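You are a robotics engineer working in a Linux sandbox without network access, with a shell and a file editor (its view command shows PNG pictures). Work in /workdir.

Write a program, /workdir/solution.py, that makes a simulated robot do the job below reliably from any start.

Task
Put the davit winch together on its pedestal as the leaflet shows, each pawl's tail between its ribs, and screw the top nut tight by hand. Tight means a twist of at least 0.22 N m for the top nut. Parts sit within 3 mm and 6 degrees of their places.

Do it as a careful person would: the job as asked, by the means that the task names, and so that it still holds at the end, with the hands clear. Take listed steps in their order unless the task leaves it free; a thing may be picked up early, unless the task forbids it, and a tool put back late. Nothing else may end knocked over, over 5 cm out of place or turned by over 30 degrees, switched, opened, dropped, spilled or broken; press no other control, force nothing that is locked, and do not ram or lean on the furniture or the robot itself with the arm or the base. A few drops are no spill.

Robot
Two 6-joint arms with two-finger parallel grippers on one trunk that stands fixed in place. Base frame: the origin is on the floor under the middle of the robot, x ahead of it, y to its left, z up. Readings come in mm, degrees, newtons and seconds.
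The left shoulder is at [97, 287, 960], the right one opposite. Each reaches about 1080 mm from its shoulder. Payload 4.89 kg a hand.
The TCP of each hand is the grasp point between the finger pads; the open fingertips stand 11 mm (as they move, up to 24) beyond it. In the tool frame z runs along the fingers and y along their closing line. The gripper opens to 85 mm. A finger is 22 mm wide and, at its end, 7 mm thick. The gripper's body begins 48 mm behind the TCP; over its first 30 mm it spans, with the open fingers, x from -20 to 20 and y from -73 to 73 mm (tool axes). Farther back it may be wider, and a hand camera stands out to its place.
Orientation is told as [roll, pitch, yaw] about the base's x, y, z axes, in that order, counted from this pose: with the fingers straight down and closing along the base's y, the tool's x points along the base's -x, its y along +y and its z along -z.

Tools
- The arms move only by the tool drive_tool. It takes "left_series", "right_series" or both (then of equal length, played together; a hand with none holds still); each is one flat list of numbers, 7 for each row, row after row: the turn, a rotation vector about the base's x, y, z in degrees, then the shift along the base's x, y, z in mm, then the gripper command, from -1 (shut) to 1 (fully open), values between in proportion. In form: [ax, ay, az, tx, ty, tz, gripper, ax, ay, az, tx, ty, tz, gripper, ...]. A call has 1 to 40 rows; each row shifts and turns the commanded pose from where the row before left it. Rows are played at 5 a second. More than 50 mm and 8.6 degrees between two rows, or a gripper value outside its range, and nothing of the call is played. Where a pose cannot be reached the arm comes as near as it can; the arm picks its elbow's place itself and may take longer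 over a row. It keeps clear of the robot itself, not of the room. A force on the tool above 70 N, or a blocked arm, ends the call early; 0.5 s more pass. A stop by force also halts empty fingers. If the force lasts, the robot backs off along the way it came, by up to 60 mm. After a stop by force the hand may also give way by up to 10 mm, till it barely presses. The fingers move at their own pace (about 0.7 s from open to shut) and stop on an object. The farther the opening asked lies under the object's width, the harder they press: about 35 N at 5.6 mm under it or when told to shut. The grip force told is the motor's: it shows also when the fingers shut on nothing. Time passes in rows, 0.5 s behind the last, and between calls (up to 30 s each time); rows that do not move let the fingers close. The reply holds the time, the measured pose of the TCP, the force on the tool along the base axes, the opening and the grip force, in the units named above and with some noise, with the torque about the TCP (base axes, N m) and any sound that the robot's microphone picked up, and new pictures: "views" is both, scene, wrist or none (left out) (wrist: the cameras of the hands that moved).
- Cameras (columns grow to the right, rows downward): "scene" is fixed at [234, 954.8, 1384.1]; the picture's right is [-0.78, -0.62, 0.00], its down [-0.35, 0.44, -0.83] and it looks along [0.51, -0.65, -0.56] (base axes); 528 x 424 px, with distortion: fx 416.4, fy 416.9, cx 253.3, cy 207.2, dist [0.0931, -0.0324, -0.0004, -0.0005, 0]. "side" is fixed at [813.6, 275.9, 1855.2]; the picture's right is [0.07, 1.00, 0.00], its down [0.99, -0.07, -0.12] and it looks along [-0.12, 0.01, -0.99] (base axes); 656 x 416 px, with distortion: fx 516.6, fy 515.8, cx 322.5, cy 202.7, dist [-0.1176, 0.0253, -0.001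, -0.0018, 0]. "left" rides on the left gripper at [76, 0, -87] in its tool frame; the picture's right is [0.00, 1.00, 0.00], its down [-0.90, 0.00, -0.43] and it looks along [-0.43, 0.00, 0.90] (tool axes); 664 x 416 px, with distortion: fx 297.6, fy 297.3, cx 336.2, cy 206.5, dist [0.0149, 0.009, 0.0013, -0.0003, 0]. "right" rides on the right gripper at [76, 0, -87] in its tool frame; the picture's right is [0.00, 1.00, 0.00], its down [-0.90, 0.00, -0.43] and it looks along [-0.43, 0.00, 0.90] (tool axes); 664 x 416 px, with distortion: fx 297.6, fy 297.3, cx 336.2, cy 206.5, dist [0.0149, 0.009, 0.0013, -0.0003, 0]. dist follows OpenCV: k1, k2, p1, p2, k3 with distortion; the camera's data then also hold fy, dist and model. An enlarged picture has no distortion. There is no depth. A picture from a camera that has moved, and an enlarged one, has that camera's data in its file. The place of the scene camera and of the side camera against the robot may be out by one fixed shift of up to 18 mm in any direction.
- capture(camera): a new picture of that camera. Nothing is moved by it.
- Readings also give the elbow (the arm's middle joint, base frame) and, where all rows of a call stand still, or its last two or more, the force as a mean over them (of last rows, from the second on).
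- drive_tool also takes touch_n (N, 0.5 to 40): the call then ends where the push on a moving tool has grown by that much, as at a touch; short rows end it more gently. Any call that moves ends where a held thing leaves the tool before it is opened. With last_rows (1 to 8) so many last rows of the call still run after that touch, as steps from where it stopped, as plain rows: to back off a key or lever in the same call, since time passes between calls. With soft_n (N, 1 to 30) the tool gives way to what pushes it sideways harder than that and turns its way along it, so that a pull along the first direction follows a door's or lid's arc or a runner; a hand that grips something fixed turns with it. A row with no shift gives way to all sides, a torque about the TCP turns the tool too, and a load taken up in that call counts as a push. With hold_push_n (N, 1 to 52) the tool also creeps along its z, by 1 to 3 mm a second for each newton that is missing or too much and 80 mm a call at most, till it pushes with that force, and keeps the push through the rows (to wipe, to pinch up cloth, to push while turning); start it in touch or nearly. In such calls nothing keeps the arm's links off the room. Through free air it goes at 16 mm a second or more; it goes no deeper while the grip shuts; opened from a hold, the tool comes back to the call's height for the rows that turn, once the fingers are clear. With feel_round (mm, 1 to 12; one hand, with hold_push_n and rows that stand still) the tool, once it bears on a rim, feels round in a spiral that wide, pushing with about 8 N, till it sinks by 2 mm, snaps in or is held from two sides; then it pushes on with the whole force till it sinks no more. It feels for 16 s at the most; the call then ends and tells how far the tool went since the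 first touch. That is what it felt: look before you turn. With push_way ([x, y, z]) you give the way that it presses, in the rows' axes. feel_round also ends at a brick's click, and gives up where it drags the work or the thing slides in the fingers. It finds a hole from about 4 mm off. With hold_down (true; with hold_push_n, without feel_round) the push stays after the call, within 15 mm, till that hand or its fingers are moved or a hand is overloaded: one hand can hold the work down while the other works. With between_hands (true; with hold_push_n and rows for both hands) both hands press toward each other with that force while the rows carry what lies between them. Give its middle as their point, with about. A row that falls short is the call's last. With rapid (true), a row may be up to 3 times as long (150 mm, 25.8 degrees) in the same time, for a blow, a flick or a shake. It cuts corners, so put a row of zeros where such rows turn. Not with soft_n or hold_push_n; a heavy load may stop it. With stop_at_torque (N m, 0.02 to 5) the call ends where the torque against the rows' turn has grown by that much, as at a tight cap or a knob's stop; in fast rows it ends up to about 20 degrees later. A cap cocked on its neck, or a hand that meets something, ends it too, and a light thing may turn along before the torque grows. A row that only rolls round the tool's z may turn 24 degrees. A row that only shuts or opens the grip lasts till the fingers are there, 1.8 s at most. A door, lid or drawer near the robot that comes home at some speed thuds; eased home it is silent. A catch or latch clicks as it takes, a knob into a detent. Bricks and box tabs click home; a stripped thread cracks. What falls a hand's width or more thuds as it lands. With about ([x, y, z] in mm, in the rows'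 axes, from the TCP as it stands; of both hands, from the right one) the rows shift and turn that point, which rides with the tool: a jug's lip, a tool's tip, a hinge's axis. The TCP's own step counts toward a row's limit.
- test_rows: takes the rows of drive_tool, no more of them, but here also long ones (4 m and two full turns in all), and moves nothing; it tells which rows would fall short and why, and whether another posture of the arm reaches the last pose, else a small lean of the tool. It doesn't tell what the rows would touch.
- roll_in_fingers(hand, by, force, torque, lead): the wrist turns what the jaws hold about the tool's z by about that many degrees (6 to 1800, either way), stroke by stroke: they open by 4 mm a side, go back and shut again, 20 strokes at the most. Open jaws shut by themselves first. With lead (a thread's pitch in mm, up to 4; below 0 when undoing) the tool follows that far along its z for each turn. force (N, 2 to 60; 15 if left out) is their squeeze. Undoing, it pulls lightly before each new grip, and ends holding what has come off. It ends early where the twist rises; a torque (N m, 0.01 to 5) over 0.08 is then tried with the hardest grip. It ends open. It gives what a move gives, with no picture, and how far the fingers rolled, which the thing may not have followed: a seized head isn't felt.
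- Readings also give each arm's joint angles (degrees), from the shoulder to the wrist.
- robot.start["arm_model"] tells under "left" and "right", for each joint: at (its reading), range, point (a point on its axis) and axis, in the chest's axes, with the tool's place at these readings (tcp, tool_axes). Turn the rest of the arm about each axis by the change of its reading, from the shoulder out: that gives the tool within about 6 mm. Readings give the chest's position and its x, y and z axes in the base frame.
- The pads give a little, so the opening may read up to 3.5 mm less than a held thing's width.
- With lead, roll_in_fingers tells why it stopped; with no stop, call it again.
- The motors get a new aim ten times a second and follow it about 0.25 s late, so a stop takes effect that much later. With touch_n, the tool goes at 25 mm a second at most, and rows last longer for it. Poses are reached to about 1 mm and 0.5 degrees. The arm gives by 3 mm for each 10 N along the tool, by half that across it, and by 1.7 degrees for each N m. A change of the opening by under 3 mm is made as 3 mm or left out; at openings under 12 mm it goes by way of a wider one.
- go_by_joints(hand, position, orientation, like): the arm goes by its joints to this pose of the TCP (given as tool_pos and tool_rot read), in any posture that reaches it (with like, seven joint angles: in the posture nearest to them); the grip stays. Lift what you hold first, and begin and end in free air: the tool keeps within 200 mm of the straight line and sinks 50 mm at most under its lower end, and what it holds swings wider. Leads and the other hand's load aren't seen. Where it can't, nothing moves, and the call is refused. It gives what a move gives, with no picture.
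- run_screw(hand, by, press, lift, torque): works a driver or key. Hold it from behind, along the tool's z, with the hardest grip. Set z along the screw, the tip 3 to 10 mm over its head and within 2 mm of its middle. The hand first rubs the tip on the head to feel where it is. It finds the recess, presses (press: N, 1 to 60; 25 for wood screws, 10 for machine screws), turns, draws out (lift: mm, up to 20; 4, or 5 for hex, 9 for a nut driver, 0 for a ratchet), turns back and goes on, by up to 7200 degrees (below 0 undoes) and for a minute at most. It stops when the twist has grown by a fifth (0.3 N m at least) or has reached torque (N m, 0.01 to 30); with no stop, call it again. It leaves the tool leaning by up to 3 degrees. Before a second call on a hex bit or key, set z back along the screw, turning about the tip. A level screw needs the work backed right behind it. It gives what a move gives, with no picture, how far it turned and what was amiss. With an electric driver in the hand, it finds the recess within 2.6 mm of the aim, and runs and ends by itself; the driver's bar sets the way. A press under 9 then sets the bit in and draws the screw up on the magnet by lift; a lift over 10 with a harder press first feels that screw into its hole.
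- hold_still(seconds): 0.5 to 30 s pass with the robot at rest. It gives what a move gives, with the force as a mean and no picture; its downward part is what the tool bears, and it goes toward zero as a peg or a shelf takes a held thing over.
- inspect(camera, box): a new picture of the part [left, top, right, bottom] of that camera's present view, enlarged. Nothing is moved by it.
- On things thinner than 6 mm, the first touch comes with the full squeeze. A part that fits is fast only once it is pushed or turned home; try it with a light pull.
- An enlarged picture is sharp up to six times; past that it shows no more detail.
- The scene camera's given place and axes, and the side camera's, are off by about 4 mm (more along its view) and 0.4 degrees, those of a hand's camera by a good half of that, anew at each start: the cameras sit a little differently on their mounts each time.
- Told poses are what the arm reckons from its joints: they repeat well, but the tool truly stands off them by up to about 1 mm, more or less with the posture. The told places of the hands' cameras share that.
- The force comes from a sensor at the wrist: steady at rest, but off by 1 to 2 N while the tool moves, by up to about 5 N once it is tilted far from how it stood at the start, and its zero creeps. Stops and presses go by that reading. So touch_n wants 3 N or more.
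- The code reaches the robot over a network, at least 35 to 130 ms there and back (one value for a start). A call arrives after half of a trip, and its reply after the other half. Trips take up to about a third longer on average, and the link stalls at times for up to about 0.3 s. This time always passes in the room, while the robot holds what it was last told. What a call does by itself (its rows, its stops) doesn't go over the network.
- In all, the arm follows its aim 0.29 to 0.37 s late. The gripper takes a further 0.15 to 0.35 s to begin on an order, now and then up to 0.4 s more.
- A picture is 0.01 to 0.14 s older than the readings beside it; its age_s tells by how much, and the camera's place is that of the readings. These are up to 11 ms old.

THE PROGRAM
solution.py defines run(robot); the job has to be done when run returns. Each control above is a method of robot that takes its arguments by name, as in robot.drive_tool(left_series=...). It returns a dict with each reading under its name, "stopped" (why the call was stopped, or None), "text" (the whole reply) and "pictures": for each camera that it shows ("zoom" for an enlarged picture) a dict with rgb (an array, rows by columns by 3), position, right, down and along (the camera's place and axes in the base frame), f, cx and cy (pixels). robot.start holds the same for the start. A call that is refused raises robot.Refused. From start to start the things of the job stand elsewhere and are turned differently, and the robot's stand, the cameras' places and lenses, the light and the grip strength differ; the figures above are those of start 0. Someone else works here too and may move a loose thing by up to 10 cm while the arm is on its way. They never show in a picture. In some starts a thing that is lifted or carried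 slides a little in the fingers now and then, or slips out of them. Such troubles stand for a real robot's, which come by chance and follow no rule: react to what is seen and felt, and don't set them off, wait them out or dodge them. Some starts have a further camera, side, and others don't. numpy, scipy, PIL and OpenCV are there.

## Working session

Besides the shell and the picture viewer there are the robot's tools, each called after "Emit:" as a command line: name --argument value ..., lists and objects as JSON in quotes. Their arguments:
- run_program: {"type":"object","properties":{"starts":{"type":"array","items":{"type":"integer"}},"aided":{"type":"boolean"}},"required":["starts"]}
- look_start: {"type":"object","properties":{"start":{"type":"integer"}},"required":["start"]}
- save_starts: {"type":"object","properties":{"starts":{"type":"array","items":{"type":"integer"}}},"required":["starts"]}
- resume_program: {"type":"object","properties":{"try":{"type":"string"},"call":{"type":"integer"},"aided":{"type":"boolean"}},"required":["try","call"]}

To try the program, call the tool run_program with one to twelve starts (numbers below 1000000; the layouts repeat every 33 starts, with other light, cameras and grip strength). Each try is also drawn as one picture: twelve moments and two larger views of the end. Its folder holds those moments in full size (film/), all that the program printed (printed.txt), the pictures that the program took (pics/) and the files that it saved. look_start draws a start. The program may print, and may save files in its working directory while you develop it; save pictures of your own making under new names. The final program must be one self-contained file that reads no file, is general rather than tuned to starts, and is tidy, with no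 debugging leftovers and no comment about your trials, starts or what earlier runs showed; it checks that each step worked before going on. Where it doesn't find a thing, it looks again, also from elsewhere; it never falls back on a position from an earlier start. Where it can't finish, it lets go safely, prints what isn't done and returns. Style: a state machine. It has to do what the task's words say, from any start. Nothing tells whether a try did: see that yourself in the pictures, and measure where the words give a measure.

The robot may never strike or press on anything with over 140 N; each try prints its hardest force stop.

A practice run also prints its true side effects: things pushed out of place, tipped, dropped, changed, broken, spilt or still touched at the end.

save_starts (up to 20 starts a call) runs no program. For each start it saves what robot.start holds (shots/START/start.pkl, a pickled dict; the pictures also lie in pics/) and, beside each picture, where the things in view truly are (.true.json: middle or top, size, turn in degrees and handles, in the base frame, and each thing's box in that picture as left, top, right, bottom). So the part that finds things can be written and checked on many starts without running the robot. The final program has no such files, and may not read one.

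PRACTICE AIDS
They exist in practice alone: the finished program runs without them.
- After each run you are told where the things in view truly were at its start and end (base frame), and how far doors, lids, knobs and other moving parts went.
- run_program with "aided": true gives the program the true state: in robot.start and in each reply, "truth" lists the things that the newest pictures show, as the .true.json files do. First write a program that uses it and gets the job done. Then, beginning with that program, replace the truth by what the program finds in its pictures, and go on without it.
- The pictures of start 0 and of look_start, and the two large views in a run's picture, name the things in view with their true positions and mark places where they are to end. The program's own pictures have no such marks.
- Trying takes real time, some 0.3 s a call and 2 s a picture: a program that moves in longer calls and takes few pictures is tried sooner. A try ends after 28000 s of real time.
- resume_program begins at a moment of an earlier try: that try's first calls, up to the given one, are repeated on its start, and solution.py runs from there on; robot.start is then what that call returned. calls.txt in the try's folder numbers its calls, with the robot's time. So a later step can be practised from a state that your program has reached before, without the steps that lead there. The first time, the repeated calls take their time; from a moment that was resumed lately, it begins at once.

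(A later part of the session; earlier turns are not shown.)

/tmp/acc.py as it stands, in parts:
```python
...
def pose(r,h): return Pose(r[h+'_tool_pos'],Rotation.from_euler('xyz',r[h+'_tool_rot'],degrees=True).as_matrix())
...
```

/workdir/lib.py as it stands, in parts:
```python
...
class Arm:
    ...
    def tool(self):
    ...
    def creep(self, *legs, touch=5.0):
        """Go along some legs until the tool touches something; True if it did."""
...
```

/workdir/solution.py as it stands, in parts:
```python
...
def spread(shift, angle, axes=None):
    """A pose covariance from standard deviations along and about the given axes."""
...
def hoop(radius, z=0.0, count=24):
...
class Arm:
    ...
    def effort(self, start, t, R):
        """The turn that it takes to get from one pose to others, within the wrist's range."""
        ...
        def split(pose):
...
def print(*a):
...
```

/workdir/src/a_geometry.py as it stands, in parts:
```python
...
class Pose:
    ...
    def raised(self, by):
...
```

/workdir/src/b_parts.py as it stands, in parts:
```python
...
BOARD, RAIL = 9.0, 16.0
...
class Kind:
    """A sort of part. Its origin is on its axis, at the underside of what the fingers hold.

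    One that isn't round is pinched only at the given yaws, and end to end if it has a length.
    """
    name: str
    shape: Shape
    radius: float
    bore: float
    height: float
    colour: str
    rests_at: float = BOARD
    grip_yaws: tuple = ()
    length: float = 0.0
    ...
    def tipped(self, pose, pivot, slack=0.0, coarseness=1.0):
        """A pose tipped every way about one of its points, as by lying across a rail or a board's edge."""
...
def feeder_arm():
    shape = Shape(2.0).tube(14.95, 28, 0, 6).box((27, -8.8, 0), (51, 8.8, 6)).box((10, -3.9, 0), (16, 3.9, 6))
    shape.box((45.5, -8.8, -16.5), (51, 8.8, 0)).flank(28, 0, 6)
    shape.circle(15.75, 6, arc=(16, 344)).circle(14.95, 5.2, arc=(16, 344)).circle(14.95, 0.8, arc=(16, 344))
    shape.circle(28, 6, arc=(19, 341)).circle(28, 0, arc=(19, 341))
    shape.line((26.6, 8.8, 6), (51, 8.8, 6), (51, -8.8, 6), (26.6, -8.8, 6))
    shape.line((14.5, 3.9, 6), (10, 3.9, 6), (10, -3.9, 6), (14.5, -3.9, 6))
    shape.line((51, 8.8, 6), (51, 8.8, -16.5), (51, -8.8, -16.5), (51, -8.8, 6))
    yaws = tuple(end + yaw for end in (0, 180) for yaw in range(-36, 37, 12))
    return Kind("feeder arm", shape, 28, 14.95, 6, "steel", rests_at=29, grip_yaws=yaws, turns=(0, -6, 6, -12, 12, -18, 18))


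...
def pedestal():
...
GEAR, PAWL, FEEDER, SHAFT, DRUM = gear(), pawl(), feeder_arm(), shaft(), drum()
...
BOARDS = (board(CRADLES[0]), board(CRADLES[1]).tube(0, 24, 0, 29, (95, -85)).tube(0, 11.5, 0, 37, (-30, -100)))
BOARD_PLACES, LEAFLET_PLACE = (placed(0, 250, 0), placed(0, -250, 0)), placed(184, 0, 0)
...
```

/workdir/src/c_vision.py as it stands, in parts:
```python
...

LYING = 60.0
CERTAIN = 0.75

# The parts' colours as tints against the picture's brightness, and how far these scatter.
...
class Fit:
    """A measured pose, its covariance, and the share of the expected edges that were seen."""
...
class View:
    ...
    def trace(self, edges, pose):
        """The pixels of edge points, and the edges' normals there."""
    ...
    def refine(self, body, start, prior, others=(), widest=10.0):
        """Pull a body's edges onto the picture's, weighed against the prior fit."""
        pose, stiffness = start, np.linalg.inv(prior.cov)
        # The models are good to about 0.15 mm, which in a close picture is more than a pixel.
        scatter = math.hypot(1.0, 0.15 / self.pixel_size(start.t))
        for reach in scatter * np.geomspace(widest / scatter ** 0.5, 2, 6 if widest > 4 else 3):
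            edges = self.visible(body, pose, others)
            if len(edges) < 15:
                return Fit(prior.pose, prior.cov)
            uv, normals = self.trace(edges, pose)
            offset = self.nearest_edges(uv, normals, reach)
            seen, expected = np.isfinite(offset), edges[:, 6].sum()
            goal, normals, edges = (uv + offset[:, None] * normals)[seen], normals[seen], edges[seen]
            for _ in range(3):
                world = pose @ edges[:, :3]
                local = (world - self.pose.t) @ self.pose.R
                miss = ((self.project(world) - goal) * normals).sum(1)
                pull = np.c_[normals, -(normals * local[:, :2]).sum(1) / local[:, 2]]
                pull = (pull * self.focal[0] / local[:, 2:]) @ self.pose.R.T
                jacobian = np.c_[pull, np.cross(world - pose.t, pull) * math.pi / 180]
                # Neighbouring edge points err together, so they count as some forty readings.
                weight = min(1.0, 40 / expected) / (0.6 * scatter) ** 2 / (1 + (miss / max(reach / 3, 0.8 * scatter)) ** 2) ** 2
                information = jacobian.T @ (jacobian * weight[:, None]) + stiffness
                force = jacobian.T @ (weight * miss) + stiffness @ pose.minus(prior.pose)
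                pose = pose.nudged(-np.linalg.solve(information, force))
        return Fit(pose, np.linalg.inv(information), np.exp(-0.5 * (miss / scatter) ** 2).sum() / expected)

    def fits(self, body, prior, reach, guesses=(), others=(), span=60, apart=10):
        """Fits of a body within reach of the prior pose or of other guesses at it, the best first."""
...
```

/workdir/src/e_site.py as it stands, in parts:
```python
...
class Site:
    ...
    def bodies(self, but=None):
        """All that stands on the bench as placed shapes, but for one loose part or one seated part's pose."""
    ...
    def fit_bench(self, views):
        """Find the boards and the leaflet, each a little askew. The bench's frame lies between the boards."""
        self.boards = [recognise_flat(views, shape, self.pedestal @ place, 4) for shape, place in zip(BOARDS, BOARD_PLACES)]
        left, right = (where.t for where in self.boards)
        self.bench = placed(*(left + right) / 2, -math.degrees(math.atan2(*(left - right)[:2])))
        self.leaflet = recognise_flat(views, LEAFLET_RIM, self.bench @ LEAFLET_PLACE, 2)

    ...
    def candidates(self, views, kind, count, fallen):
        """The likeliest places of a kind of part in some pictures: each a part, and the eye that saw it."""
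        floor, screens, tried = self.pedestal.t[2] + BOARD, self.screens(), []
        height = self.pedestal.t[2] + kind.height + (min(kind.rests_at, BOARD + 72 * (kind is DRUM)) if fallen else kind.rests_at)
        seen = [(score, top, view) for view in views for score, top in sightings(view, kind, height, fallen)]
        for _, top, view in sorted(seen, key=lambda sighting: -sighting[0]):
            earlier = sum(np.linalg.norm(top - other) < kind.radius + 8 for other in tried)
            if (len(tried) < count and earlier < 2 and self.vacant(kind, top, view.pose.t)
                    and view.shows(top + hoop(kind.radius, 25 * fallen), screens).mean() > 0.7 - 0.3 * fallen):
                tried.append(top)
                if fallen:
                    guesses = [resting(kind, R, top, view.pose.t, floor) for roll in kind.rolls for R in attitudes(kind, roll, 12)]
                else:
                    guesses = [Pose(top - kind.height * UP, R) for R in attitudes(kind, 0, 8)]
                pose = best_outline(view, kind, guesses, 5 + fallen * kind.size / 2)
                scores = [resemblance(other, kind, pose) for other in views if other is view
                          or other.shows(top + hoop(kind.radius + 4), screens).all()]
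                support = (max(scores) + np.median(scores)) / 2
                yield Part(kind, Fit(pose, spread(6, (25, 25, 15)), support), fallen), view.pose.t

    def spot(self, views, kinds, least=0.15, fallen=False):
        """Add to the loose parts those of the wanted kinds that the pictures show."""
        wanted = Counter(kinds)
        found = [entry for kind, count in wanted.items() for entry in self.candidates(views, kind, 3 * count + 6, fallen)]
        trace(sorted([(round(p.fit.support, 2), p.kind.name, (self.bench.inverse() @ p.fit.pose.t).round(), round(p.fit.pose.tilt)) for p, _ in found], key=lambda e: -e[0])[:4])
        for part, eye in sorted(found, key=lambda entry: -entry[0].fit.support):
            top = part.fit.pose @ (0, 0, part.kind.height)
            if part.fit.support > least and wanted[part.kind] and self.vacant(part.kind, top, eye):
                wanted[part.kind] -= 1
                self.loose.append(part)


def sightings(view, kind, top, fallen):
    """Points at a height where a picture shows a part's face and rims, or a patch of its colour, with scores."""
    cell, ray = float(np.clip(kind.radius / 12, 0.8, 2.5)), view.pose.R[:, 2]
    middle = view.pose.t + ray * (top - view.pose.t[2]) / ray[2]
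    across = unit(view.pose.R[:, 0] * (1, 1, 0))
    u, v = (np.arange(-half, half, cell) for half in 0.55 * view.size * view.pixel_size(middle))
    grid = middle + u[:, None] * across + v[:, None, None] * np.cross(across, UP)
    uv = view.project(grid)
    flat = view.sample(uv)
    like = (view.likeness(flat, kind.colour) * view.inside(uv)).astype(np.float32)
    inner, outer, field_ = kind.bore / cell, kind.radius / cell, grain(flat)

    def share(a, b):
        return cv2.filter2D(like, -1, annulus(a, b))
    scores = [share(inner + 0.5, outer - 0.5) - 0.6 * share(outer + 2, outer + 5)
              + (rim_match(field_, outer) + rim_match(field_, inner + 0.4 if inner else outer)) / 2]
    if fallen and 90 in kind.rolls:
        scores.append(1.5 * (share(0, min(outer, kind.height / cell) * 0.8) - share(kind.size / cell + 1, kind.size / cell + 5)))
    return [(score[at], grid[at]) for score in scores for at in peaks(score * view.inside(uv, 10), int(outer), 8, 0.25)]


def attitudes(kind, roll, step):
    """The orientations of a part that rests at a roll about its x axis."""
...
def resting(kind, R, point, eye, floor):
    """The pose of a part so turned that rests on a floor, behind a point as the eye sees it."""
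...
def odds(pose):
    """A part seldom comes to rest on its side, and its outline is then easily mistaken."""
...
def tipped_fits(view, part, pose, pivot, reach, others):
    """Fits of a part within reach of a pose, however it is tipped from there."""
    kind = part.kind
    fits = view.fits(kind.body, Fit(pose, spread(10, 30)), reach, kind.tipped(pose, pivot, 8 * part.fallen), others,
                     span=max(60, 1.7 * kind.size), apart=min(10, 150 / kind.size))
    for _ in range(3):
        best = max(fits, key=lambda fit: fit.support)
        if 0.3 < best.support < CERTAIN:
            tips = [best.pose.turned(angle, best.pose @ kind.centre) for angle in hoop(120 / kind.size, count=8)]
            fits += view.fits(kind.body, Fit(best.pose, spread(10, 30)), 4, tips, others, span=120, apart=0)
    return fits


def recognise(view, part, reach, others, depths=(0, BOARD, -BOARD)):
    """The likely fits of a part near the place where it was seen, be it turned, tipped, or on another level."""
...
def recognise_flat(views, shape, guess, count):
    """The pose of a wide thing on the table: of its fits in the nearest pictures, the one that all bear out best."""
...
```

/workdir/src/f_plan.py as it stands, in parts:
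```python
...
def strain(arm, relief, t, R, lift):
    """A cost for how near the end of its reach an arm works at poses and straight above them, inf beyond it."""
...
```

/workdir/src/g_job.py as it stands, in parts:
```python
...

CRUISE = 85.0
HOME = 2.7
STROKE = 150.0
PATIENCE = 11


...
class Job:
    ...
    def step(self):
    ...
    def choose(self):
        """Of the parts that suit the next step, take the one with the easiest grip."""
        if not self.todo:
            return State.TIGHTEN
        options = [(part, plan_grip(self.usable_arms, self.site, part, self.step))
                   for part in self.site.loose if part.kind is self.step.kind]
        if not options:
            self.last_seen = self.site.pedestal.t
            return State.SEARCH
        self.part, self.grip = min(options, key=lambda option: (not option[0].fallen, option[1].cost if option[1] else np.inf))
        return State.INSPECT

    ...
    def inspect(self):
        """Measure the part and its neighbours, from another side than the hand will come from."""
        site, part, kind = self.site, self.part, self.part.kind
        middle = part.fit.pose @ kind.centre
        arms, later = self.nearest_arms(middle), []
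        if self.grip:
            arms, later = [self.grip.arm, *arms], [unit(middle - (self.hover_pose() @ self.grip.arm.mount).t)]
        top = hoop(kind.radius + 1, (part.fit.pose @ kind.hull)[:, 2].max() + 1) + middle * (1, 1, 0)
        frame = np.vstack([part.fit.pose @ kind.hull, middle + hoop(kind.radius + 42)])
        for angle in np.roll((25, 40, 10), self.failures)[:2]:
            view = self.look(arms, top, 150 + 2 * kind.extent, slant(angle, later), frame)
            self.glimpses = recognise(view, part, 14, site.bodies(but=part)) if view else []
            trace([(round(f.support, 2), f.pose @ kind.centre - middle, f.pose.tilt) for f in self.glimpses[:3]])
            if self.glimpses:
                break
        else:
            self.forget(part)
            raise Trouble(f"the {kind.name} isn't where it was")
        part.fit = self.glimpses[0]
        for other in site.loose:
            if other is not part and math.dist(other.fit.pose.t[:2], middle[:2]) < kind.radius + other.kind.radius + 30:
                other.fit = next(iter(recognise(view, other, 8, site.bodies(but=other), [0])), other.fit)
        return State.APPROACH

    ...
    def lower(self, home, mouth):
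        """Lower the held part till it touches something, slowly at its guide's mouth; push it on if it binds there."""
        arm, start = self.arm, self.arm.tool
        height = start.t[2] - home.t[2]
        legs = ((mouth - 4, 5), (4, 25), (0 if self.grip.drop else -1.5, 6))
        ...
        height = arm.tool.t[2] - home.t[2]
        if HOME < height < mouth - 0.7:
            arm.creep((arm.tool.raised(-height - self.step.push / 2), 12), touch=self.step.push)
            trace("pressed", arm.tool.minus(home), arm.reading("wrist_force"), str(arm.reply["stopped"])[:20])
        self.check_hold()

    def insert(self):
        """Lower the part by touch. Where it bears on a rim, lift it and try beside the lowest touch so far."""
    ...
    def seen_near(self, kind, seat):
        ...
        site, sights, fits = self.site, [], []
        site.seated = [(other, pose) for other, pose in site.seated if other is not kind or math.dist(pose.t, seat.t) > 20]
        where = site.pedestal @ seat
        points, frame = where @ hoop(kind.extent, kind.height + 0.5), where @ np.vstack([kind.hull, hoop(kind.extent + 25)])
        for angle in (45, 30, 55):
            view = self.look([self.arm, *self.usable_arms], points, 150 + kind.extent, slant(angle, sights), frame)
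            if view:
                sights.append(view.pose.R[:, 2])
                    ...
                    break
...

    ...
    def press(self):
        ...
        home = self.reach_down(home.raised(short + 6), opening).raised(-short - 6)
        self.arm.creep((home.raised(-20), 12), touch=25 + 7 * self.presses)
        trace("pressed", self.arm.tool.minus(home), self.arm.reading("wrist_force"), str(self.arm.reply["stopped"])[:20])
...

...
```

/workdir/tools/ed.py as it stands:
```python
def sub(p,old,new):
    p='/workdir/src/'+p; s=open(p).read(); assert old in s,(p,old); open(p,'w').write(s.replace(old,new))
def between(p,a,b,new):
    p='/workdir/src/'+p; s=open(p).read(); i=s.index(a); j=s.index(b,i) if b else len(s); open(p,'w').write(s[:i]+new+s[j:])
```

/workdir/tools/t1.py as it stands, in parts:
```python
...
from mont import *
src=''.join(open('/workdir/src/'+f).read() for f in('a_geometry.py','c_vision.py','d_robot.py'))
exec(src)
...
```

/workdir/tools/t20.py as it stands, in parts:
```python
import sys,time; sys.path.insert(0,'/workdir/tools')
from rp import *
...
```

```bash
cd /workdir && cat > /tmp/e2.py <<'E'
import sys; sys.path.insert(0,'/workdir/tools')
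from ed import *
sub('g_job.py',"arm.tool.raised(-height - self.step.push / 2), 12)","arm.tool.raised(-height - self.step.push / 3), 8)")
sub('g_job.py',"self.arm.creep((home.raised(-20), 12), touch=25 + 7 * self.presses)","self.arm.creep((home.raised(-14), 8), touch=25 + 7 * self.presses)")
E
python3 /tmp/e2.py; cat build.sh; cat src/a_geometry.py src/f_plan.py
```

```text
#!/bin/bash
# usage: build.sh [final | extra.py ...] ; dev builds append src/zz_dev.py and extras
cd /workdir
cat src/[a-y]_*.py src/zz_dev.py > lib.py
if [ "$1" = final ]; then cat src/[a-y]_*.py | grep -v '^ *trace(' > solution.py; else cat lib.py "$@" > solution.py; fi
python3 -m py_compile solution.py
"""Put the davit winch together on its pedestal and screw the top nut tight.

The parts are found by matching their edges in the hand cameras' pictures. For each one a
hand, a grip and a lean are planned against a height map of the bench. The held part and the
pedestal are then measured in one picture, the part is lowered by touch, and a last picture
checks its seat. Lengths are in mm, angles in degrees, forces in newtons.
"""

import itertools
import math
from collections import Counter
from contextlib import suppress
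from dataclasses import dataclass, field
from enum import Enum, auto
from functools import cached_property, lru_cache, reduce

import cv2
import numpy as np
from numpy.lib.stride_tricks import sliding_window_view
from scipy.optimize import least_squares
from scipy.spatial.transform import Rotation

# ------------------------------------------------------------------------------ geometry

UP = np.array([0.0, 0.0, 1.0])
FINGERS_DOWN = np.diag([-1.0, 1.0, -1.0])


def turn(vector):
    """The rotation matrix (or matrices) of a rotation vector in degrees."""
    return Rotation.from_rotvec(np.asarray(vector, float), degrees=True).as_matrix()


def turn_vector(matrix):
    return Rotation.from_matrix(matrix).as_rotvec(degrees=True)


def about_z(angle):
    return turn(np.multiply.outer(angle, UP))


def about_y(angle):
    return turn(np.multiply.outer(angle, [0.0, 1.0, 0.0]))


def unit(v):
    v = np.asarray(v, float)
    return v / (np.linalg.norm(v, axis=-1, keepdims=True) + 1e-12)


def wrap(angle):
    return (angle + 180.0) % 360.0 - 180.0


def angle_between(directions, other):
    return np.degrees(np.arccos(np.clip(directions @ other, -1, 1)))


def shortest_turn(a, b):
    """The rotation vector that takes direction a to direction b."""
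    axis = np.cross(a, b)
    return unit(axis) * math.degrees(math.atan2(np.linalg.norm(axis), np.dot(a, b)))


class Pose:
    """A rigid placement: the turn R, then the shift t."""

    def __init__(self, t=(0.0, 0.0, 0.0), R=None):
        self.t = np.array(t, float)
        self.R = np.eye(3) if R is None else np.array(R, float)

    def __matmul__(self, other):
        if isinstance(other, Pose):
            return Pose(self.R @ other.t + self.t, self.R @ other.R)
        return np.asarray(other, float) @ self.R.T + self.t

    def inverse(self):
        return Pose(-self.R.T @ self.t, self.R.T)

    def shifted(self, by):
        return Pose(self.t + by, self.R)

    def raised(self, by):
        return self.shifted(UP * by)

    def turned(self, vector, about=None):
        """Turned about the outer frame's axes, round a point (its own origin if none)."""
        R, about = turn(vector), self.t if about is None else about
        return Pose(R @ (self.t - about) + about, R @ self.R)

    def nudged(self, step):
        return self.turned(step[3:]).shifted(step[:3])

    def minus(self, other):
        """The nudge that takes the other pose to this one."""
        return np.r_[self.t - other.t, turn_vector(self.R @ other.R.T)]

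    def levelled(self):
        return self.turned(shortest_turn(self.R[:, 2], UP))

    @property
    def yaw(self):
        R = self.levelled().R
        return math.degrees(math.atan2(R[1, 0], R[0, 0]))

    @property
    def tilt(self):
        return float(np.linalg.norm(shortest_turn(self.R[:, 2], UP)))


def placed(x, y, z, yaw=0.0):
    return Pose((x, y, z), about_z(yaw))


def spread(shift, angle, axes=None):
    """A pose covariance from standard deviations along and about the given axes."""
    axes = np.kron(np.eye(2), np.eye(3) if axes is None else axes)
    sigma = np.r_[np.broadcast_to(shift, 3), np.broadcast_to(angle, 3)]
    return axes @ np.diag(sigma ** 2.0) @ axes.T


class Shape:
    """A body as a camera sees it: sharp edges, round flanks, and solids that hide things.

    Each row of edge data holds a point, its tangent and the share of that edge that is
    really there: the circle through a gear's tips is an edge only along the teeth.
    """

    def __init__(self, spacing=1.5):
        self.spacing = spacing
        self.sharp = np.zeros((0, 7))
        self.flanks, self.tubes, self.boxes = [], [], []

    def _add(self, points, tangents, share=1.0):
        self.sharp = np.vstack([self.sharp, np.c_[points, tangents, np.full(len(points), share)]])
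        return self

    def circle(self, radius, z, at=(0, 0), arc=(0, 360), share=1.0):
        span = math.radians(arc[1] - arc[0])
        n = max(int(span * radius / self.spacing), int(span * 3))
        a = math.radians(arc[0]) + span * (np.arange(n) + 0.5) / n
        c, s = np.cos(a), np.sin(a)
        return self._add(np.c_[at[0] + radius * c, at[1] + radius * s, np.full(n, z)],
                         np.c_[-s, c, np.zeros(n)], share)

    def line(self, *corners):
        for a, b in zip(np.array(corners, float), np.array(corners[1:], float)):
            n = max(1, round(np.linalg.norm(b - a) / self.spacing))
            self._add(a + np.outer((np.arange(n) + 0.5) / n, b - a), np.tile(unit(b - a), (n, 1)))
        return self

    def rectangle(self, x0, x1, y0, y1, z):
        return self.line((x0, y0, z), (x1, y0, z), (x1, y1, z), (x0, y1, z), (x0, y0, z))

    def flank(self, radius, z0, z1, at=(0, 0)):
        self.flanks.append((*at, radius, z0, z1, self.spacing))
        return self

    def tube(self, inner, outer, z0, z1, at=(0, 0)):
        self.tubes.append((*at, inner, outer, z0, z1))
        return self

    def box(self, low, high):
        self.boxes.append((np.minimum(low, high), np.maximum(low, high)))
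        return self

    def corners(self):
        """For each solid, points round its rims or at its corners."""
        return ([np.vstack([hoop(outer, z0, 36), hoop(outer, z1, 36), hoop(inner, z0)]) + (x, y, 0)
                 for x, y, inner, outer, z0, z1 in self.tubes]
                + [np.array(list(itertools.product(*zip(low, high))), float) for low, high in self.boxes])

    def edges(self, eye):
        """The data of all edges, with the flanks' outlines as seen from the eye."""
        rows = [self.sharp]
        for x, y, radius, z0, z1, spacing in self.flanks:
            away = math.hypot(eye[0] - x, eye[1] - y)
            n = int((z1 - z0) * away / math.hypot(away, eye[2] - z1) / spacing) if away > radius else 0
            for side in (1, -1) if n else ():
                a = math.atan2(eye[1] - y, eye[0] - x) + side * math.acos(radius / away)
                row = np.tile([x + radius * math.cos(a), y + radius * math.sin(a), 0, *UP, 1], (n, 1))
                row[:, 2] = z0 + (z1 - z0) * (np.arange(n) + 0.5) / n
                rows.append(row)
        return np.vstack(rows)

    def hides(self, points, eye, grow):
        """Which points the solids, grown by a margin, hide from the eye."""
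        hidden = np.zeros(len(points), bool)
        (px, py, pz), ray = points.T, (eye - points).T
        ray[np.abs(ray) < 1e-9] = 1e-9
        if self.tubes:
            x, y, inner, outer, z0, z1 = np.array(self.tubes).T[..., None]
            lo, hi = np.clip(np.sort([(z0 - grow - pz) / ray[2], (z1 + grow - pz) / ray[2]], axis=0), 0, 1)
            nearest = np.clip(((x - px) * ray[0] + (y - py) * ray[1]) / (ray[0] ** 2 + ray[1] ** 2), lo, hi)
            r = [np.hypot(px - x + s * ray[0], py - y + s * ray[1]) for s in (nearest, lo, hi)]
            walled = (np.maximum(r[1], r[2]) > inner - grow) | (inner == 0)
            hidden |= ((hi > lo) & (r[0] < outer + grow) & walled).any(0)
        if self.boxes:
            enter, leave = 0.0, 1.0
            for (low, high), start, step in zip(np.array(self.boxes).T[..., None], points.T, ray):
                a, b = (low - grow - start) / step, (high + grow - start) / step
                enter, leave = np.maximum(enter, np.minimum(a, b)), np.minimum(leave, np.maximum(a, b))
            hidden |= (enter < leave).any(0)
        return hidden


def in_sight(points, eye, bodies, grow=-0.3):
    """Which points the eye sees past some placed shapes."""
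    clear = np.ones(len(points), bool)
    for shape, pose in bodies:
        back = pose.inverse()
        clear &= ~shape.hides(back @ points, back @ eye, grow)
    return clear


def hoop(radius, z=0.0, count=24):
    return about_z(np.arange(count) * 360 / count)[:, :, 0] * radius + z * UP


# ------------------------------------------------------------------------------ planning

TRAVEL_ROOM = 22
HOVER = 45.0
YAWS = np.arange(0.0, 360.0, 15.0)


def stack(poses):
    return np.array([pose.t for pose in poses]), np.array([pose.R for pose in poses])


def route(arm, goal, relief, load=()):
    """Way-points that go up, across and down to the goal. A load is kept as low as the bench allows."""
    points = np.vstack([*hand_points(round(arm.width)), *load])
    t, R = stack(arm.swing(arm.tool, goal))
    rows = np.arange(len(t))
    if load:
        t[1:-1, 2] = t[:, 2].min()
    for _ in range(4):
        room = np.minimum(relief.room(t, R, points, TRAVEL_ROOM), relief.arm_room(arm, t, R))
        needed = t[:, 2] + np.maximum(TRAVEL_ROOM - room, 0)
        ramps = needed - (25 if load else 10) * np.abs(rows[:, None] - rows)
        t[:, 2] = ramps.max(1)
        for _ in range(60):
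            too_far = arm.posture(t, R)[0] < 4
            t[too_far] += 4 * unit((arm.base - t[too_far]) * (1, 1, 0))
    return [Pose(*pair) for pair in zip(t, R)] + [goal]


def viewpoint(arm, site, points, distance, dislike):
    """A tool pose from which the camera sees the points, or None.

    dislike gives a cost for lines of sight with their tool positions and orientations.
    """
    relief, middle = site.relief(), points.mean(0)
    yaw, lean, stretch = np.array(list(itertools.product(YAWS, range(-20, 60, 10), (1, 1.3, 1.7)))).T
    R = hand_turn(yaw, lean)
    sight = R @ about_y(-15) @ UP
    eye = middle - sight * (distance * stretch)[:, None]
    t = eye - R @ arm.mount.t
    hand = np.vstack(hand_points(round(arm.width)))
    usable = (arm.reaches(t, R, 20) & (relief.room(t, R, hand, TRAVEL_ROOM) > TRAVEL_ROOM)
              & (relief.arm_room(arm, t, R) > TRAVEL_ROOM))
    cost = dislike(sight, t, R) + 2 * (stretch - 1) + arm.effort(arm.tool, t, R) / 250
    best, least = None, np.inf
    for k in sorted(np.flatnonzero(usable), key=lambda k: cost[k]):
        if cost[k] >= least:
            break
        total = cost[k] + 5 * (1 - in_sight(points, eye[k], site.bodies()).mean())
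        if total < least:
            best, least = Pose(t[k], R[k]), total
    return best


def slant(wanted, unlike=()):
    """A dislike of lines of sight that aren't so far from the vertical, or are near some others."""
    def dislike(sight, t, R):
        repeats = sum(2 * np.exp(-(angle_between(sight, other) / 25) ** 2) for other in unlike)
        return ((angle_between(sight, -UP) - wanted) / 20) ** 2 + repeats
    return dislike


@dataclass
class Grip:
    """How an arm takes a part and seats it.

    source is the part's pose where it lies, hold the tool's pose in the part's frame, spin the
    part's turn on its seat, and drop how far above the seat the fingers have to let go.
    """
    arm: Arm
    step: Step
    source: Pose
    hold: Pose
    spin: float
    drop: float
    cost: float


def gap(kind, room):
    return min(kind.width + 2 * room, FULL_OPENING)


def fills_hand(kind):
    return gap(kind, 2) == FULL_OPENING


def way_in(kind, R):
    """From a hold to where the open fingers go up and down: a ring that fills the hand is left sideways."""
    return unit(R[..., 0] * (-1, -1, 0)) * 26.0 * fills_hand(kind)


@lru_cache(maxsize=None)
def holds(kind):
    """Tool poses in a part's frame that pinch enough of its rim, with their costs, the best first."""
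    tip, found = fingertip(kind.width), []
    rim = np.stack(np.meshgrid((-1.5, 0, 1.5), 0, np.arange(0.125, kind.height, 0.25), indexing="ij"), -1)[:, 0]
    for lean, inset, low in itertools.product(range(-70, 71, 10), (2.5, 5.5, 8.5, PAD_HALF_WIDTH),
                                              (-6, -3, -1, 0.3, 1.2, 2.2, 3.5, 6, 9)):
        if (low < 1 and kind.footprint > kind.radius + 1 or fills_hand(kind) and (inset < 8 or low < -3)
                or kind is NUT and (lean, inset) != (0, PAD_HALF_WIDTH)):
            continue
        # The pads' lowest corners stand inset from the part's axis and low over its underside.
        R, side = hand_turn(0, lean), math.copysign(1, lean)
        hold = Pose(np.array([side * inset, 0, low]) - R @ (-side * PAD_HALF_WIDTH, 0, tip), R)
        touch = hold.inverse() @ rim
        on_pad = (np.abs(touch[..., 0]) < PAD_HALF_WIDTH) & (touch[..., 2] < tip) & (touch[..., 2] > tip - 36)
        bite = on_pad.sum(1).min() / 4
        if bite >= 2.5:
            x, _, z = touch[on_pad].mean(0)
            cost = (2.5 * (1 - min(bite / min(kind.height, 14), 1)) + 0.5 * ((36 - lean) / 36) ** 2
                    + 0.5 * (lean / 40) ** 2 + 0.3 * (x / PAD_HALF_WIDTH) ** 2 + 0.3 * math.exp((z - tip) / 4))
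            found.append((cost, hold))
    return sorted(found, key=lambda entry: entry[0])


def tightness(relief, kind, where, t, R, opening):
    """For holds on a part at some pose: a cost for how closely the hand passes things, inf if it hits one."""
    (pads, rest), shut = hand_points(round(opening)), hand_points(round(kind.width))[0]
    aside, t, R = way_in(kind, R) @ where.R.T, where @ t, where.R @ R
    cost = np.where((relief.room(t, R, shut, 1.5) > 0.7) & (R[:, 2, 2] < -0.3), 0.0, np.inf)
    for share in (0, 0.5, 1) if aside.any() else (0,):
        free = np.isfinite(cost)
        at, axes = t[free] + share * aside[free], R[free]
        clear = (relief.room(at, axes, pads, 1.5) > 0.7) & (relief.room(at, axes, rest, 4) > 4)
        close = (relief.room(at, axes, pads, 4) < 0.7) * 0.3 + (relief.room(at, axes, rest, 10) < 8) * 0.3
        cost[free] = np.where(clear, np.maximum(cost[free], close), np.inf)
    return cost + 6 * R[:, 2, 1] ** 2 + 0.2 * (1 + R[:, 2, 2]), t, R


def strain(arm, relief, t, R, lift):
    """A cost for how near the end of its reach an arm works at poses and straight above them, inf beyond it."""
    spare = np.minimum(arm.posture(t, R)[0], arm.posture(t + lift * UP, R)[0])
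    possible = arm.reaches(t, R) & arm.reaches(t + lift * UP, R) & (relief.arm_room(arm, t, R) > 0)
    return np.where(possible, np.exp(-np.maximum(spare, 0) / 20), np.inf)


def seating(relief, seat, kind, t, R):
    """For holds on a part at its seat: their costs, the tool's poses, and the drop that they need."""
    for drop in (0.0, 2.0, 4.0) if kind.round and kind is not NUT else (0.0,):
        cost, *poses = tightness(relief, kind, seat.raised(drop), t, R, gap(kind, 3))
        if np.isfinite(cost).any():
            break
    return cost + 0.15 * drop, poses, drop


def plan_grip(arms, site, part, step):
    """The best grip that suits both the place where a part lies and its seat, or None."""
    kind, relief, best = part.kind, site.relief(but=part), None
    yaws = np.array(kind.grip_yaws or YAWS, float)
    same_turn = np.zeros((len(yaws),) * 2) if kind.round else np.where(np.eye(len(yaws)), 0, np.inf)
    for (cost, hold), where in itertools.product(holds(kind), part.ways_up):
        if best and cost > best.cost - 0.2:
            break
        t, R = about_z(yaws) @ hold.t + kind.middle, about_z(yaws) @ hold.R
        at_part, *lying = tightness(relief, kind, where, t, R, gap(kind, 4.5))
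        if np.isinf(at_part).all():
            continue
        at_seat, seated, drop = seating(relief, site.pedestal @ step.seat, kind, t, R)
        for arm in arms:
            take = at_part + strain(arm, relief, *lying, 60) + arm.effort(arm.tool, *lying) / 400
            give = at_seat + strain(arm, relief, *seated, step.lift)
            roll = np.abs(arm.posture(*lying)[1][:, None] - arm.posture(*seated)[1])
            total = cost + take[:, None] + give + roll / 500 + same_turn
            i, j = np.unravel_index(total.argmin(), total.shape)
            if total[i, j] < (best.cost if best else np.inf):
                best = Grip(arm, step, where, Pose(t[i], R[i]), yaws[j] - yaws[i], drop, total[i, j])
    return best


def still_suits(site, grip):
    """Whether a part that has swung in the fingers can be seated as it is held now."""
    step, relief = grip.step, site.relief()
    hold = placed(0, 0, 0, grip.spin) @ grip.hold
    cost, poses, _ = seating(relief, site.pedestal @ step.seat.raised(1), step.kind, hold.t[None], hold.R[None])
    return bool(np.isfinite(cost + strain(grip.arm, relief, *poses, step.lift)))


def plan_press(arms, relief, top, opening):
    """An arm and a tool pose, as upright as can be, that put the fingertips on either side of a point."""
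    pads, rest = hand_points(round(opening))
    yaw, lean = np.array(list(itertools.product(YAWS, range(0, 51, 10))), float).T
    R = hand_turn(yaw, lean)
    t = top + PAD_HALF_WIDTH * R[..., 0] * (lean > 0)[:, None] - fingertip(opening) * R[..., 2]
    clear = (relief.room(t, R, pads, 1) > 0.7) & (relief.room(t, R, rest, 4) > 4)
    costs = np.array([np.where(clear, lean / 10 + strain(arm, relief, t, R, HOVER) + arm.effort(arm.tool, t, R) / 200, np.inf)
                      for arm in arms])
    if np.isinf(costs).all():
        raise Trouble("there is no way to press the part home")
    which, k = np.unravel_index(costs.argmin(), costs.shape)
    return arms[which], Pose(t[k], R[k])


def open_places(site, part):
    """A few points with room all round for a part: on rails that suit it, or on the boards near the pedestal."""
    kind, relief = part.kind, site.relief(but=part)
    found = [where @ (x, y, RAIL) for where, cradles in zip(site.boards, CRADLES) for x, y, half_gap, _ in cradles
             if kind.rests_at == RAIL and 3 < kind.radius - half_gap < 10]
    found = [point for point in found if relief.over(point, kind.radius + 4) > -1]
    grid = np.array([(x, y, BOARD) for x in range(-100, 101, 10) for y in range(-90, 91, 10)], float)
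    grid = np.vstack([where @ grid for where in site.boards])
    grid = grid[np.argsort(np.linalg.norm(grid - site.pedestal.t, axis=1))]
    for room in (40, 25, 12):
        for point in grid[relief.over(grid, round(kind.extent) + room) > -1]:
            if all(np.linalg.norm(point - other) > 90 for other in found):
                found.append(point)
    return found[:4]


def plan_relay(arms, site, part, step):
    """A grip that sets a part down so that another grip can seat it, or None.

    A part that lies on its side is let go at a slant, from which it rights itself.
    """
    kind = part.kind
    slants = (30, -30) if LYING < part.fit.pose.tilt < 180 - LYING else (0,)
    for point, yaw in itertools.product(open_places(site, part), (0,) if kind.round else range(0, 360, 45)):
        def standing(roll):
            R = site.bench.R @ about_z(yaw) @ turn((roll, 0, 0))
            return Pose(point - (kind.hull @ R[2]).min() * UP, R)
        onward = plan_grip(arms, site, Part(kind, Fit(standing(0), None)), step)
        for roll in slants if onward and onward.cost < 3 else ():
            grip = plan_grip(arms, site, part, Step(kind, site.pedestal.inverse() @ standing(roll), 0))
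            if grip:
                return grip
    return None


def standoff(site, step, grip):
    """A tool pose just over the seat, or beside it, from which the held part and its guide both show."""
    arm, kind, relief = grip.arm, step.kind, site.relief()
    seat, bodies = site.pedestal @ step.seat, site.screens()
    above = (seat @ placed(0, 0, 0, grip.spin)).raised(step.clear + 12)
    hand, load = np.vstack(hand_points(round(arm.width))), grip.hold.inverse() @ kind.hull
    best, least = above @ grip.hold, np.inf
    for aside in np.vstack([np.zeros(3), *(hoop(distance, 0, 12) for distance in (15, 28, 45, 80))]):
        part = above.shifted(aside)
        tool = part @ grip.hold
        way, R = tool.t - np.linspace(0, 0.8, 5)[:, None] * aside, np.tile(tool.R, (5, 1, 1))
        if not arm.reaches(way, R).all() or relief.room(way, R, np.vstack([hand, load]), 1.5).min() < 3:
            continue
        eye, screens = (tool @ arm.mount).t, [*bodies, (kind.shape, part), (finger_shape(round(arm.width)), tool)]
        shown = [in_sight(points, eye, screens).mean()
                 for points in (seat @ step.mouth, part @ hoop(kind.radius, kind.height))]
        cost = np.linalg.norm(aside) / 100 - 2 * sum(shown) + (relief.room(way[:1], R[:1], load, 10)[0] < 3)
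        if cost < least:
            best, least = tool, cost
    return best
```

```bash
cd /workdir && cat > /tmp/e3.py <<'E'
import sys; sys.path.insert(0,'/workdir/tools')
from ed import *
sub('a_geometry.py','from dataclasses import dataclass, field','from dataclasses import dataclass')
sub('g_job.py','''CRUISE = 85.0
HOME = 2.7
STROKE = 150.0
PATIENCE = 11
''','''CRUISE = 85.0   # height over the table that an empty hand keeps clear of on a long move
HOME = 2.7      # a part that touches down no higher than this over its seat is home
STROKE = 150.0  # how far the wrist rolls either way when it turns the nut
PATIENCE = 11   # how many troubles one step may meet before the job is given up
''')
sub('c_vision.py','''LYING = 60.0
CERTAIN = 0.75
''','''LYING = 60.0    # the tilt from which a part counts as lying on its side
CERTAIN = 0.75  # the share of a part's edges that leaves no doubt of a fit
''')
sub('f_plan.py','''TRAVEL_ROOM = 22
HOVER = 45.0
''','''TRAVEL_ROOM = 22  # what a travelling hand keeps between itself and anything else
HOVER = 45.0      # how high over its goal a hand stops for a last look
''')
sub('b_parts.py','''    One that isn't round is pinched only at the given yaws, and end to end if it has a length.
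''','''    One that isn't round is pinched only at the given yaws, and end to end if it has a length.
    Its sharpness tells how well its outline shows from afar.
''')
E
python3 /tmp/e3.py; sed -i 's/field_/grains/g' src/c_vision.py src/e_site.py; grep -n "grains" src/*.py | cut -c1-140; ./build.sh final; python3 - <<'E'
import ast,collections,re
src=open('/workdir/solution.py').read(); t=ast.parse(src)
print(len(src.splitlines()),'lines; long:',[(i+1,len(l)) for i,l in enumerate(src.splitlines()) if len(l)>120])
names=collections.Counter(re.findall(r'[A-Za-z_]\w*',src))
for n in ast.walk(t):
    if isinstance(n,(ast.FunctionDef,ast.ClassDef)) and names[n.name]<2: print('unused def',n.name)
    if isinstance(n,(ast.Import,ast.ImportFrom)):
        for a in n.names:
            if names[(a.asname or a.name).split('.')[0]]<2: print('unused import',a.name)
for n in t.body:
    if isinstance(n,ast.Assign):
        for x in ast.walk(n.targets[0]):
            if isinstance(x,ast.Name) and names[x.id]<2: print('unused const',x.id)
for f in ast.walk(t):
    if isinstance(f,ast.FunctionDef):
        st={x.id for x in ast.walk(f) if isinstance(x,ast.Name) and isinstance(x.ctx,ast.Store)}|{a.arg for a in f.args.args}
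        ld={x.id for x in ast.walk(f) if isinstance(x,ast.Name) and isinstance(x.ctx,ast.Load)}
        if st-ld-{'_','self'}: print(f.name,'unused',st-ld-{'_','self'})
attrs=collections.Counter(x.attr for x in ast.walk(t) if isinstance(x,ast.Attribute) and isinstance(x.ctx,ast.Load))
print({x.attr for x in ast.walk(t) if isinstance(x,ast.Attribute) and isinstance(x.ctx,ast.Store) and not attrs[x.attr]})
print([l for l in src.splitlines() if 'trace' in l])
E
```

```text
src/c_vision.py:57:def rim_match(grains, radius):
src/c_vision.py:62:    return sum(cv2.filter2D(grains[..., k], -1, weight * wave(angle)) for k, wave in enumerate((np.cos, np.sin)))
src/c_vision.py:96:    grains = np.dstack([xx - yy, 2 * xy]) / (xx + yy + floor ** 2)[..., None]
src/c_vision.py:97:    return cv2.GaussianBlur(grains, (0, 0), 0.8)
src/c_vision.py:119:        self._grains = {}
src/c_vision.py:187:        if step not in self._grains:
src/c_vision.py:190:            self._grains[step] = np.pad(grain(small), ((102, 102), (102, 102), (0, 0)))
src/c_vision.py:192:        windows = sliding_window_view(self._grains[step], (2 * n + 1, 2 * n + 1), (0, 1))
src/e_site.py:179:    inner, outer, grains = kind.bore / cell, kind.radius / cell, grain(flat)
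src/e_site.py:184:              + (rim_match(grains, outer) + rim_match(grains, inner + 0.4 if inner else outer)) / 2]
2079 lines; long: [(353, 124), (726, 128), (1059, 124), (1112, 130), (1120, 131), (1132, 122), (1157, 129), (1198, 124), (1476, 126), (1684, 127), (1803, 124), (1897, 123), (1899, 124)]
unused def run
unused def __matmul__
unused def find_pedestal
unused def calibrate
unused def survey
unused def choose
unused def approach
unused def grasp
unused def relay
unused def align
unused def insert
unused def release
unused def verify
unused def review
unused def straighten
unused def recover
unused def relocate
unused def finish
dislike unused {'R', 't'}
set()
['    def trace(self, edges, pose):', '        uv, normals = self.trace(edges, pose)', '            uv, normals = self.trace(edges, pose)']
```

```bash
cd /workdir && cat > /tmp/e4.py <<'E'
import sys; sys.path.insert(0,'/workdir/tools')
from ed import *
sub('b_parts.py','''    return Kind("feeder arm", shape, 28, 14.95, 6, "steel", rests_at=29, grip_yaws=yaws, turns=(0, -6, 6, -12, 12, -18, 18))''',
'''    turns = (0, -6, 6, -12, 12, -18, 18)
    return Kind("feeder arm", shape, 28, 14.95, 6, "steel", rests_at=29, grip_yaws=yaws, turns=turns)''')
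sub('c_vision.py','''                weight = min(1.0, 40 / expected) / (0.6 * scatter) ** 2 / (1 + (miss / max(reach / 3, 0.8 * scatter)) ** 2) ** 2
''','''                weight = min(1.0, 40 / expected) / (0.6 * scatter) ** 2
                weight = weight / (1 + (miss / max(reach / 3, 0.8 * scatter)) ** 2) ** 2
''')
sub('e_site.py','''        self.boards = [recognise_flat(views, shape, self.pedestal @ place, 4) for shape, place in zip(BOARDS, BOARD_PLACES)]
''','''        self.boards = [recognise_flat(views, shape, self.pedestal @ place, 4)
                       for shape, place in zip(BOARDS, BOARD_PLACES)]
''')
sub('e_site.py','''        height = self.pedestal.t[2] + kind.height + (min(kind.rests_at, BOARD + 72 * (kind is DRUM)) if fallen else kind.rests_at)
''','''        height = self.pedestal.t[2] + kind.height + (BOARD if fallen and kind is not DRUM else kind.rests_at)
''')
sub('e_site.py','''                    guesses = [resting(kind, R, top, view.pose.t, floor) for roll in kind.rolls for R in attitudes(kind, roll, 12)]
''','''                    guesses = [resting(kind, R, top, view.pose.t, floor)
                               for roll in kind.rolls for R in attitudes(kind, roll, 12)]
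''')
sub('e_site.py','''        found = [entry for kind, count in wanted.items() for entry in self.candidates(views, kind, 3 * count + 6, fallen)]
''','''        found = [entry for kind, count in wanted.items()
                 for entry in self.candidates(views, kind, 3 * count + 6, fallen)]
''')
sub('e_site.py','''        scores.append(1.5 * (share(0, min(outer, kind.height / cell) * 0.8) - share(kind.size / cell + 1, kind.size / cell + 5)))
''','''        core, beyond = 0.8 * min(outer, kind.height / cell), kind.size / cell
        scores.append(1.5 * (share(0, core) - share(beyond + 1, beyond + 5)))
''')
sub('e_site.py','''    fits = view.fits(kind.body, Fit(pose, spread(10, 30)), reach, kind.tipped(pose, pivot, 8 * part.fallen), others,
''','''    fits = view.fits(kind.body, Fit(pose, spread(10, 30)), reach, kind.tipped(pose, pivot, 8 * part.fallen), others,
''')
sub('f_plan.py','''    costs = np.array([np.where(clear, lean / 10 + strain(arm, relief, t, R, HOVER) + arm.effort(arm.tool, t, R) / 200, np.inf)
                      for arm in arms])
''','''    cost = np.where(clear, lean / 10, np.inf)
    costs = np.array([cost + strain(arm, relief, t, R, HOVER) + arm.effort(arm.tool, t, R) / 200 for arm in arms])
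''')
sub('g_job.py','''        self.part, self.grip = min(options, key=lambda option: (not option[0].fallen, option[1].cost if option[1] else np.inf))
''','''        self.part, self.grip = min(options, key=lambda pair: (not pair[0].fallen, pair[1].cost if pair[1] else np.inf))
''')
sub('g_job.py','''        site.seated = [(other, pose) for other, pose in site.seated if other is not kind or math.dist(pose.t, seat.t) > 20]
        where = site.pedestal @ seat
        points, frame = where @ hoop(kind.extent, kind.height + 0.5), where @ np.vstack([kind.hull, hoop(kind.extent + 25)])
''','''        site.seated = [(other, pose) for other, pose in site.seated
                       if other is not kind or math.dist(pose.t, seat.t) > 20]
        where = site.pedestal @ seat
        points = where @ hoop(kind.extent, kind.height + 0.5)
        frame = where @ np.vstack([kind.hull, hoop(kind.extent + 25)])
''')
sub('g_job.py','''                other.fit = next(iter(recognise(view, other, 8, site.bodies(but=other), [0])), other.fit)''','''                other.fit = next(iter(recognise(view, other, 8, site.bodies(but=other), [0])), other.fit)''')
sub('c_vision.py','def trace(self, edges, pose)','def outline(self, edges, pose)')
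sub('c_vision.py','self.trace(','self.outline(')
E
python3 /tmp/e4.py; grep -n "\.trace(" tools/*.py | cut -c1-80; sed -i 's/\([a-z]\)\.trace(/\1.outline(/' tools/*.py; ./build.sh final; awk 'length>120{print FILENAME": "NR": "$0}' solution.py
```

```text
solution.py: 1204:     return outline / kind.sharpness * odds(pose) * min(1.0, 0.25 + 1.5 * face) * (1 - 0.4 * around / max(face, around, 0.1))
solution.py: 1809:         """Bring the held part to a tool pose, and see there how it lies in the fingers; the picture and the part's pose."""
```

```bash
cd /workdir && cat > /tmp/e5.py <<'E'
import sys; sys.path.insert(0,'/workdir/tools')
from ed import *
sub('e_site.py','''    return outline / kind.sharpness * odds(pose) * min(1.0, 0.25 + 1.5 * face) * (1 - 0.4 * around / max(face, around, 0.1))
''','''    colour = min(1.0, 0.25 + 1.5 * face) * (1 - 0.4 * around / max(face, around, 0.1))
    return outline / kind.sharpness * odds(pose) * colour
''')
sub('g_job.py','''"""Bring the held part to a tool pose, and see there how it lies in the fingers; the picture and the part's pose."""''','''"""Bring the held part to a tool pose and see how it lies in the fingers; the picture and the part's pose."""''')
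E
python3 /tmp/e5.py; ./build.sh && OMP_NUM_THREADS=1 timeout 100 python3 tools/rp.py 040_start128 24 9 | cut -c1-150 | tail -12; ./build.sh final; mkdir -p keep; cp solution.py keep/final_a.py; cp -r src keep/src_a
md5sum solution.py
```

```text
      width 13.70 23.70 (-0.30 0.50 -0.80)
      width 13.70 (0.20 -0.20 -1.10)
51 ALIGN
      held 0.91 [ 0.35 -0.75 -0.65  0.01 -0.02  0.  ] [0.07 0.11 0.36 0.2  0.29 3.  ]
      pedestal 0.93 [-0.32 -0.23  0.76 -0.   -0.04 -0.03] [-0.32 -0.23  0.76] noise 0.63
      seat [-0.33 -0.22  0.76 -0.    0.   -0.03]
54 INSERT
      short [-0.07  0.43 22.24] [ 0.33  0.43  0.54  0.05 -0.13 -0.03] (0.40 0.60 0.00) stopped in row 16 (r
56 RELEASE
58 VERIFY
      pedestal 0.82 [-0.24 -0.06  0.05 -0.05 -0.05  0.11] [ 0.04  0.15 -0.25] noise 0.71
      sits 0.92 [ 0.12  0.21 -0.78  0.35  0.    4.85]
6d208f51e3009d262b8aba0dcf554d64  solution.py
```

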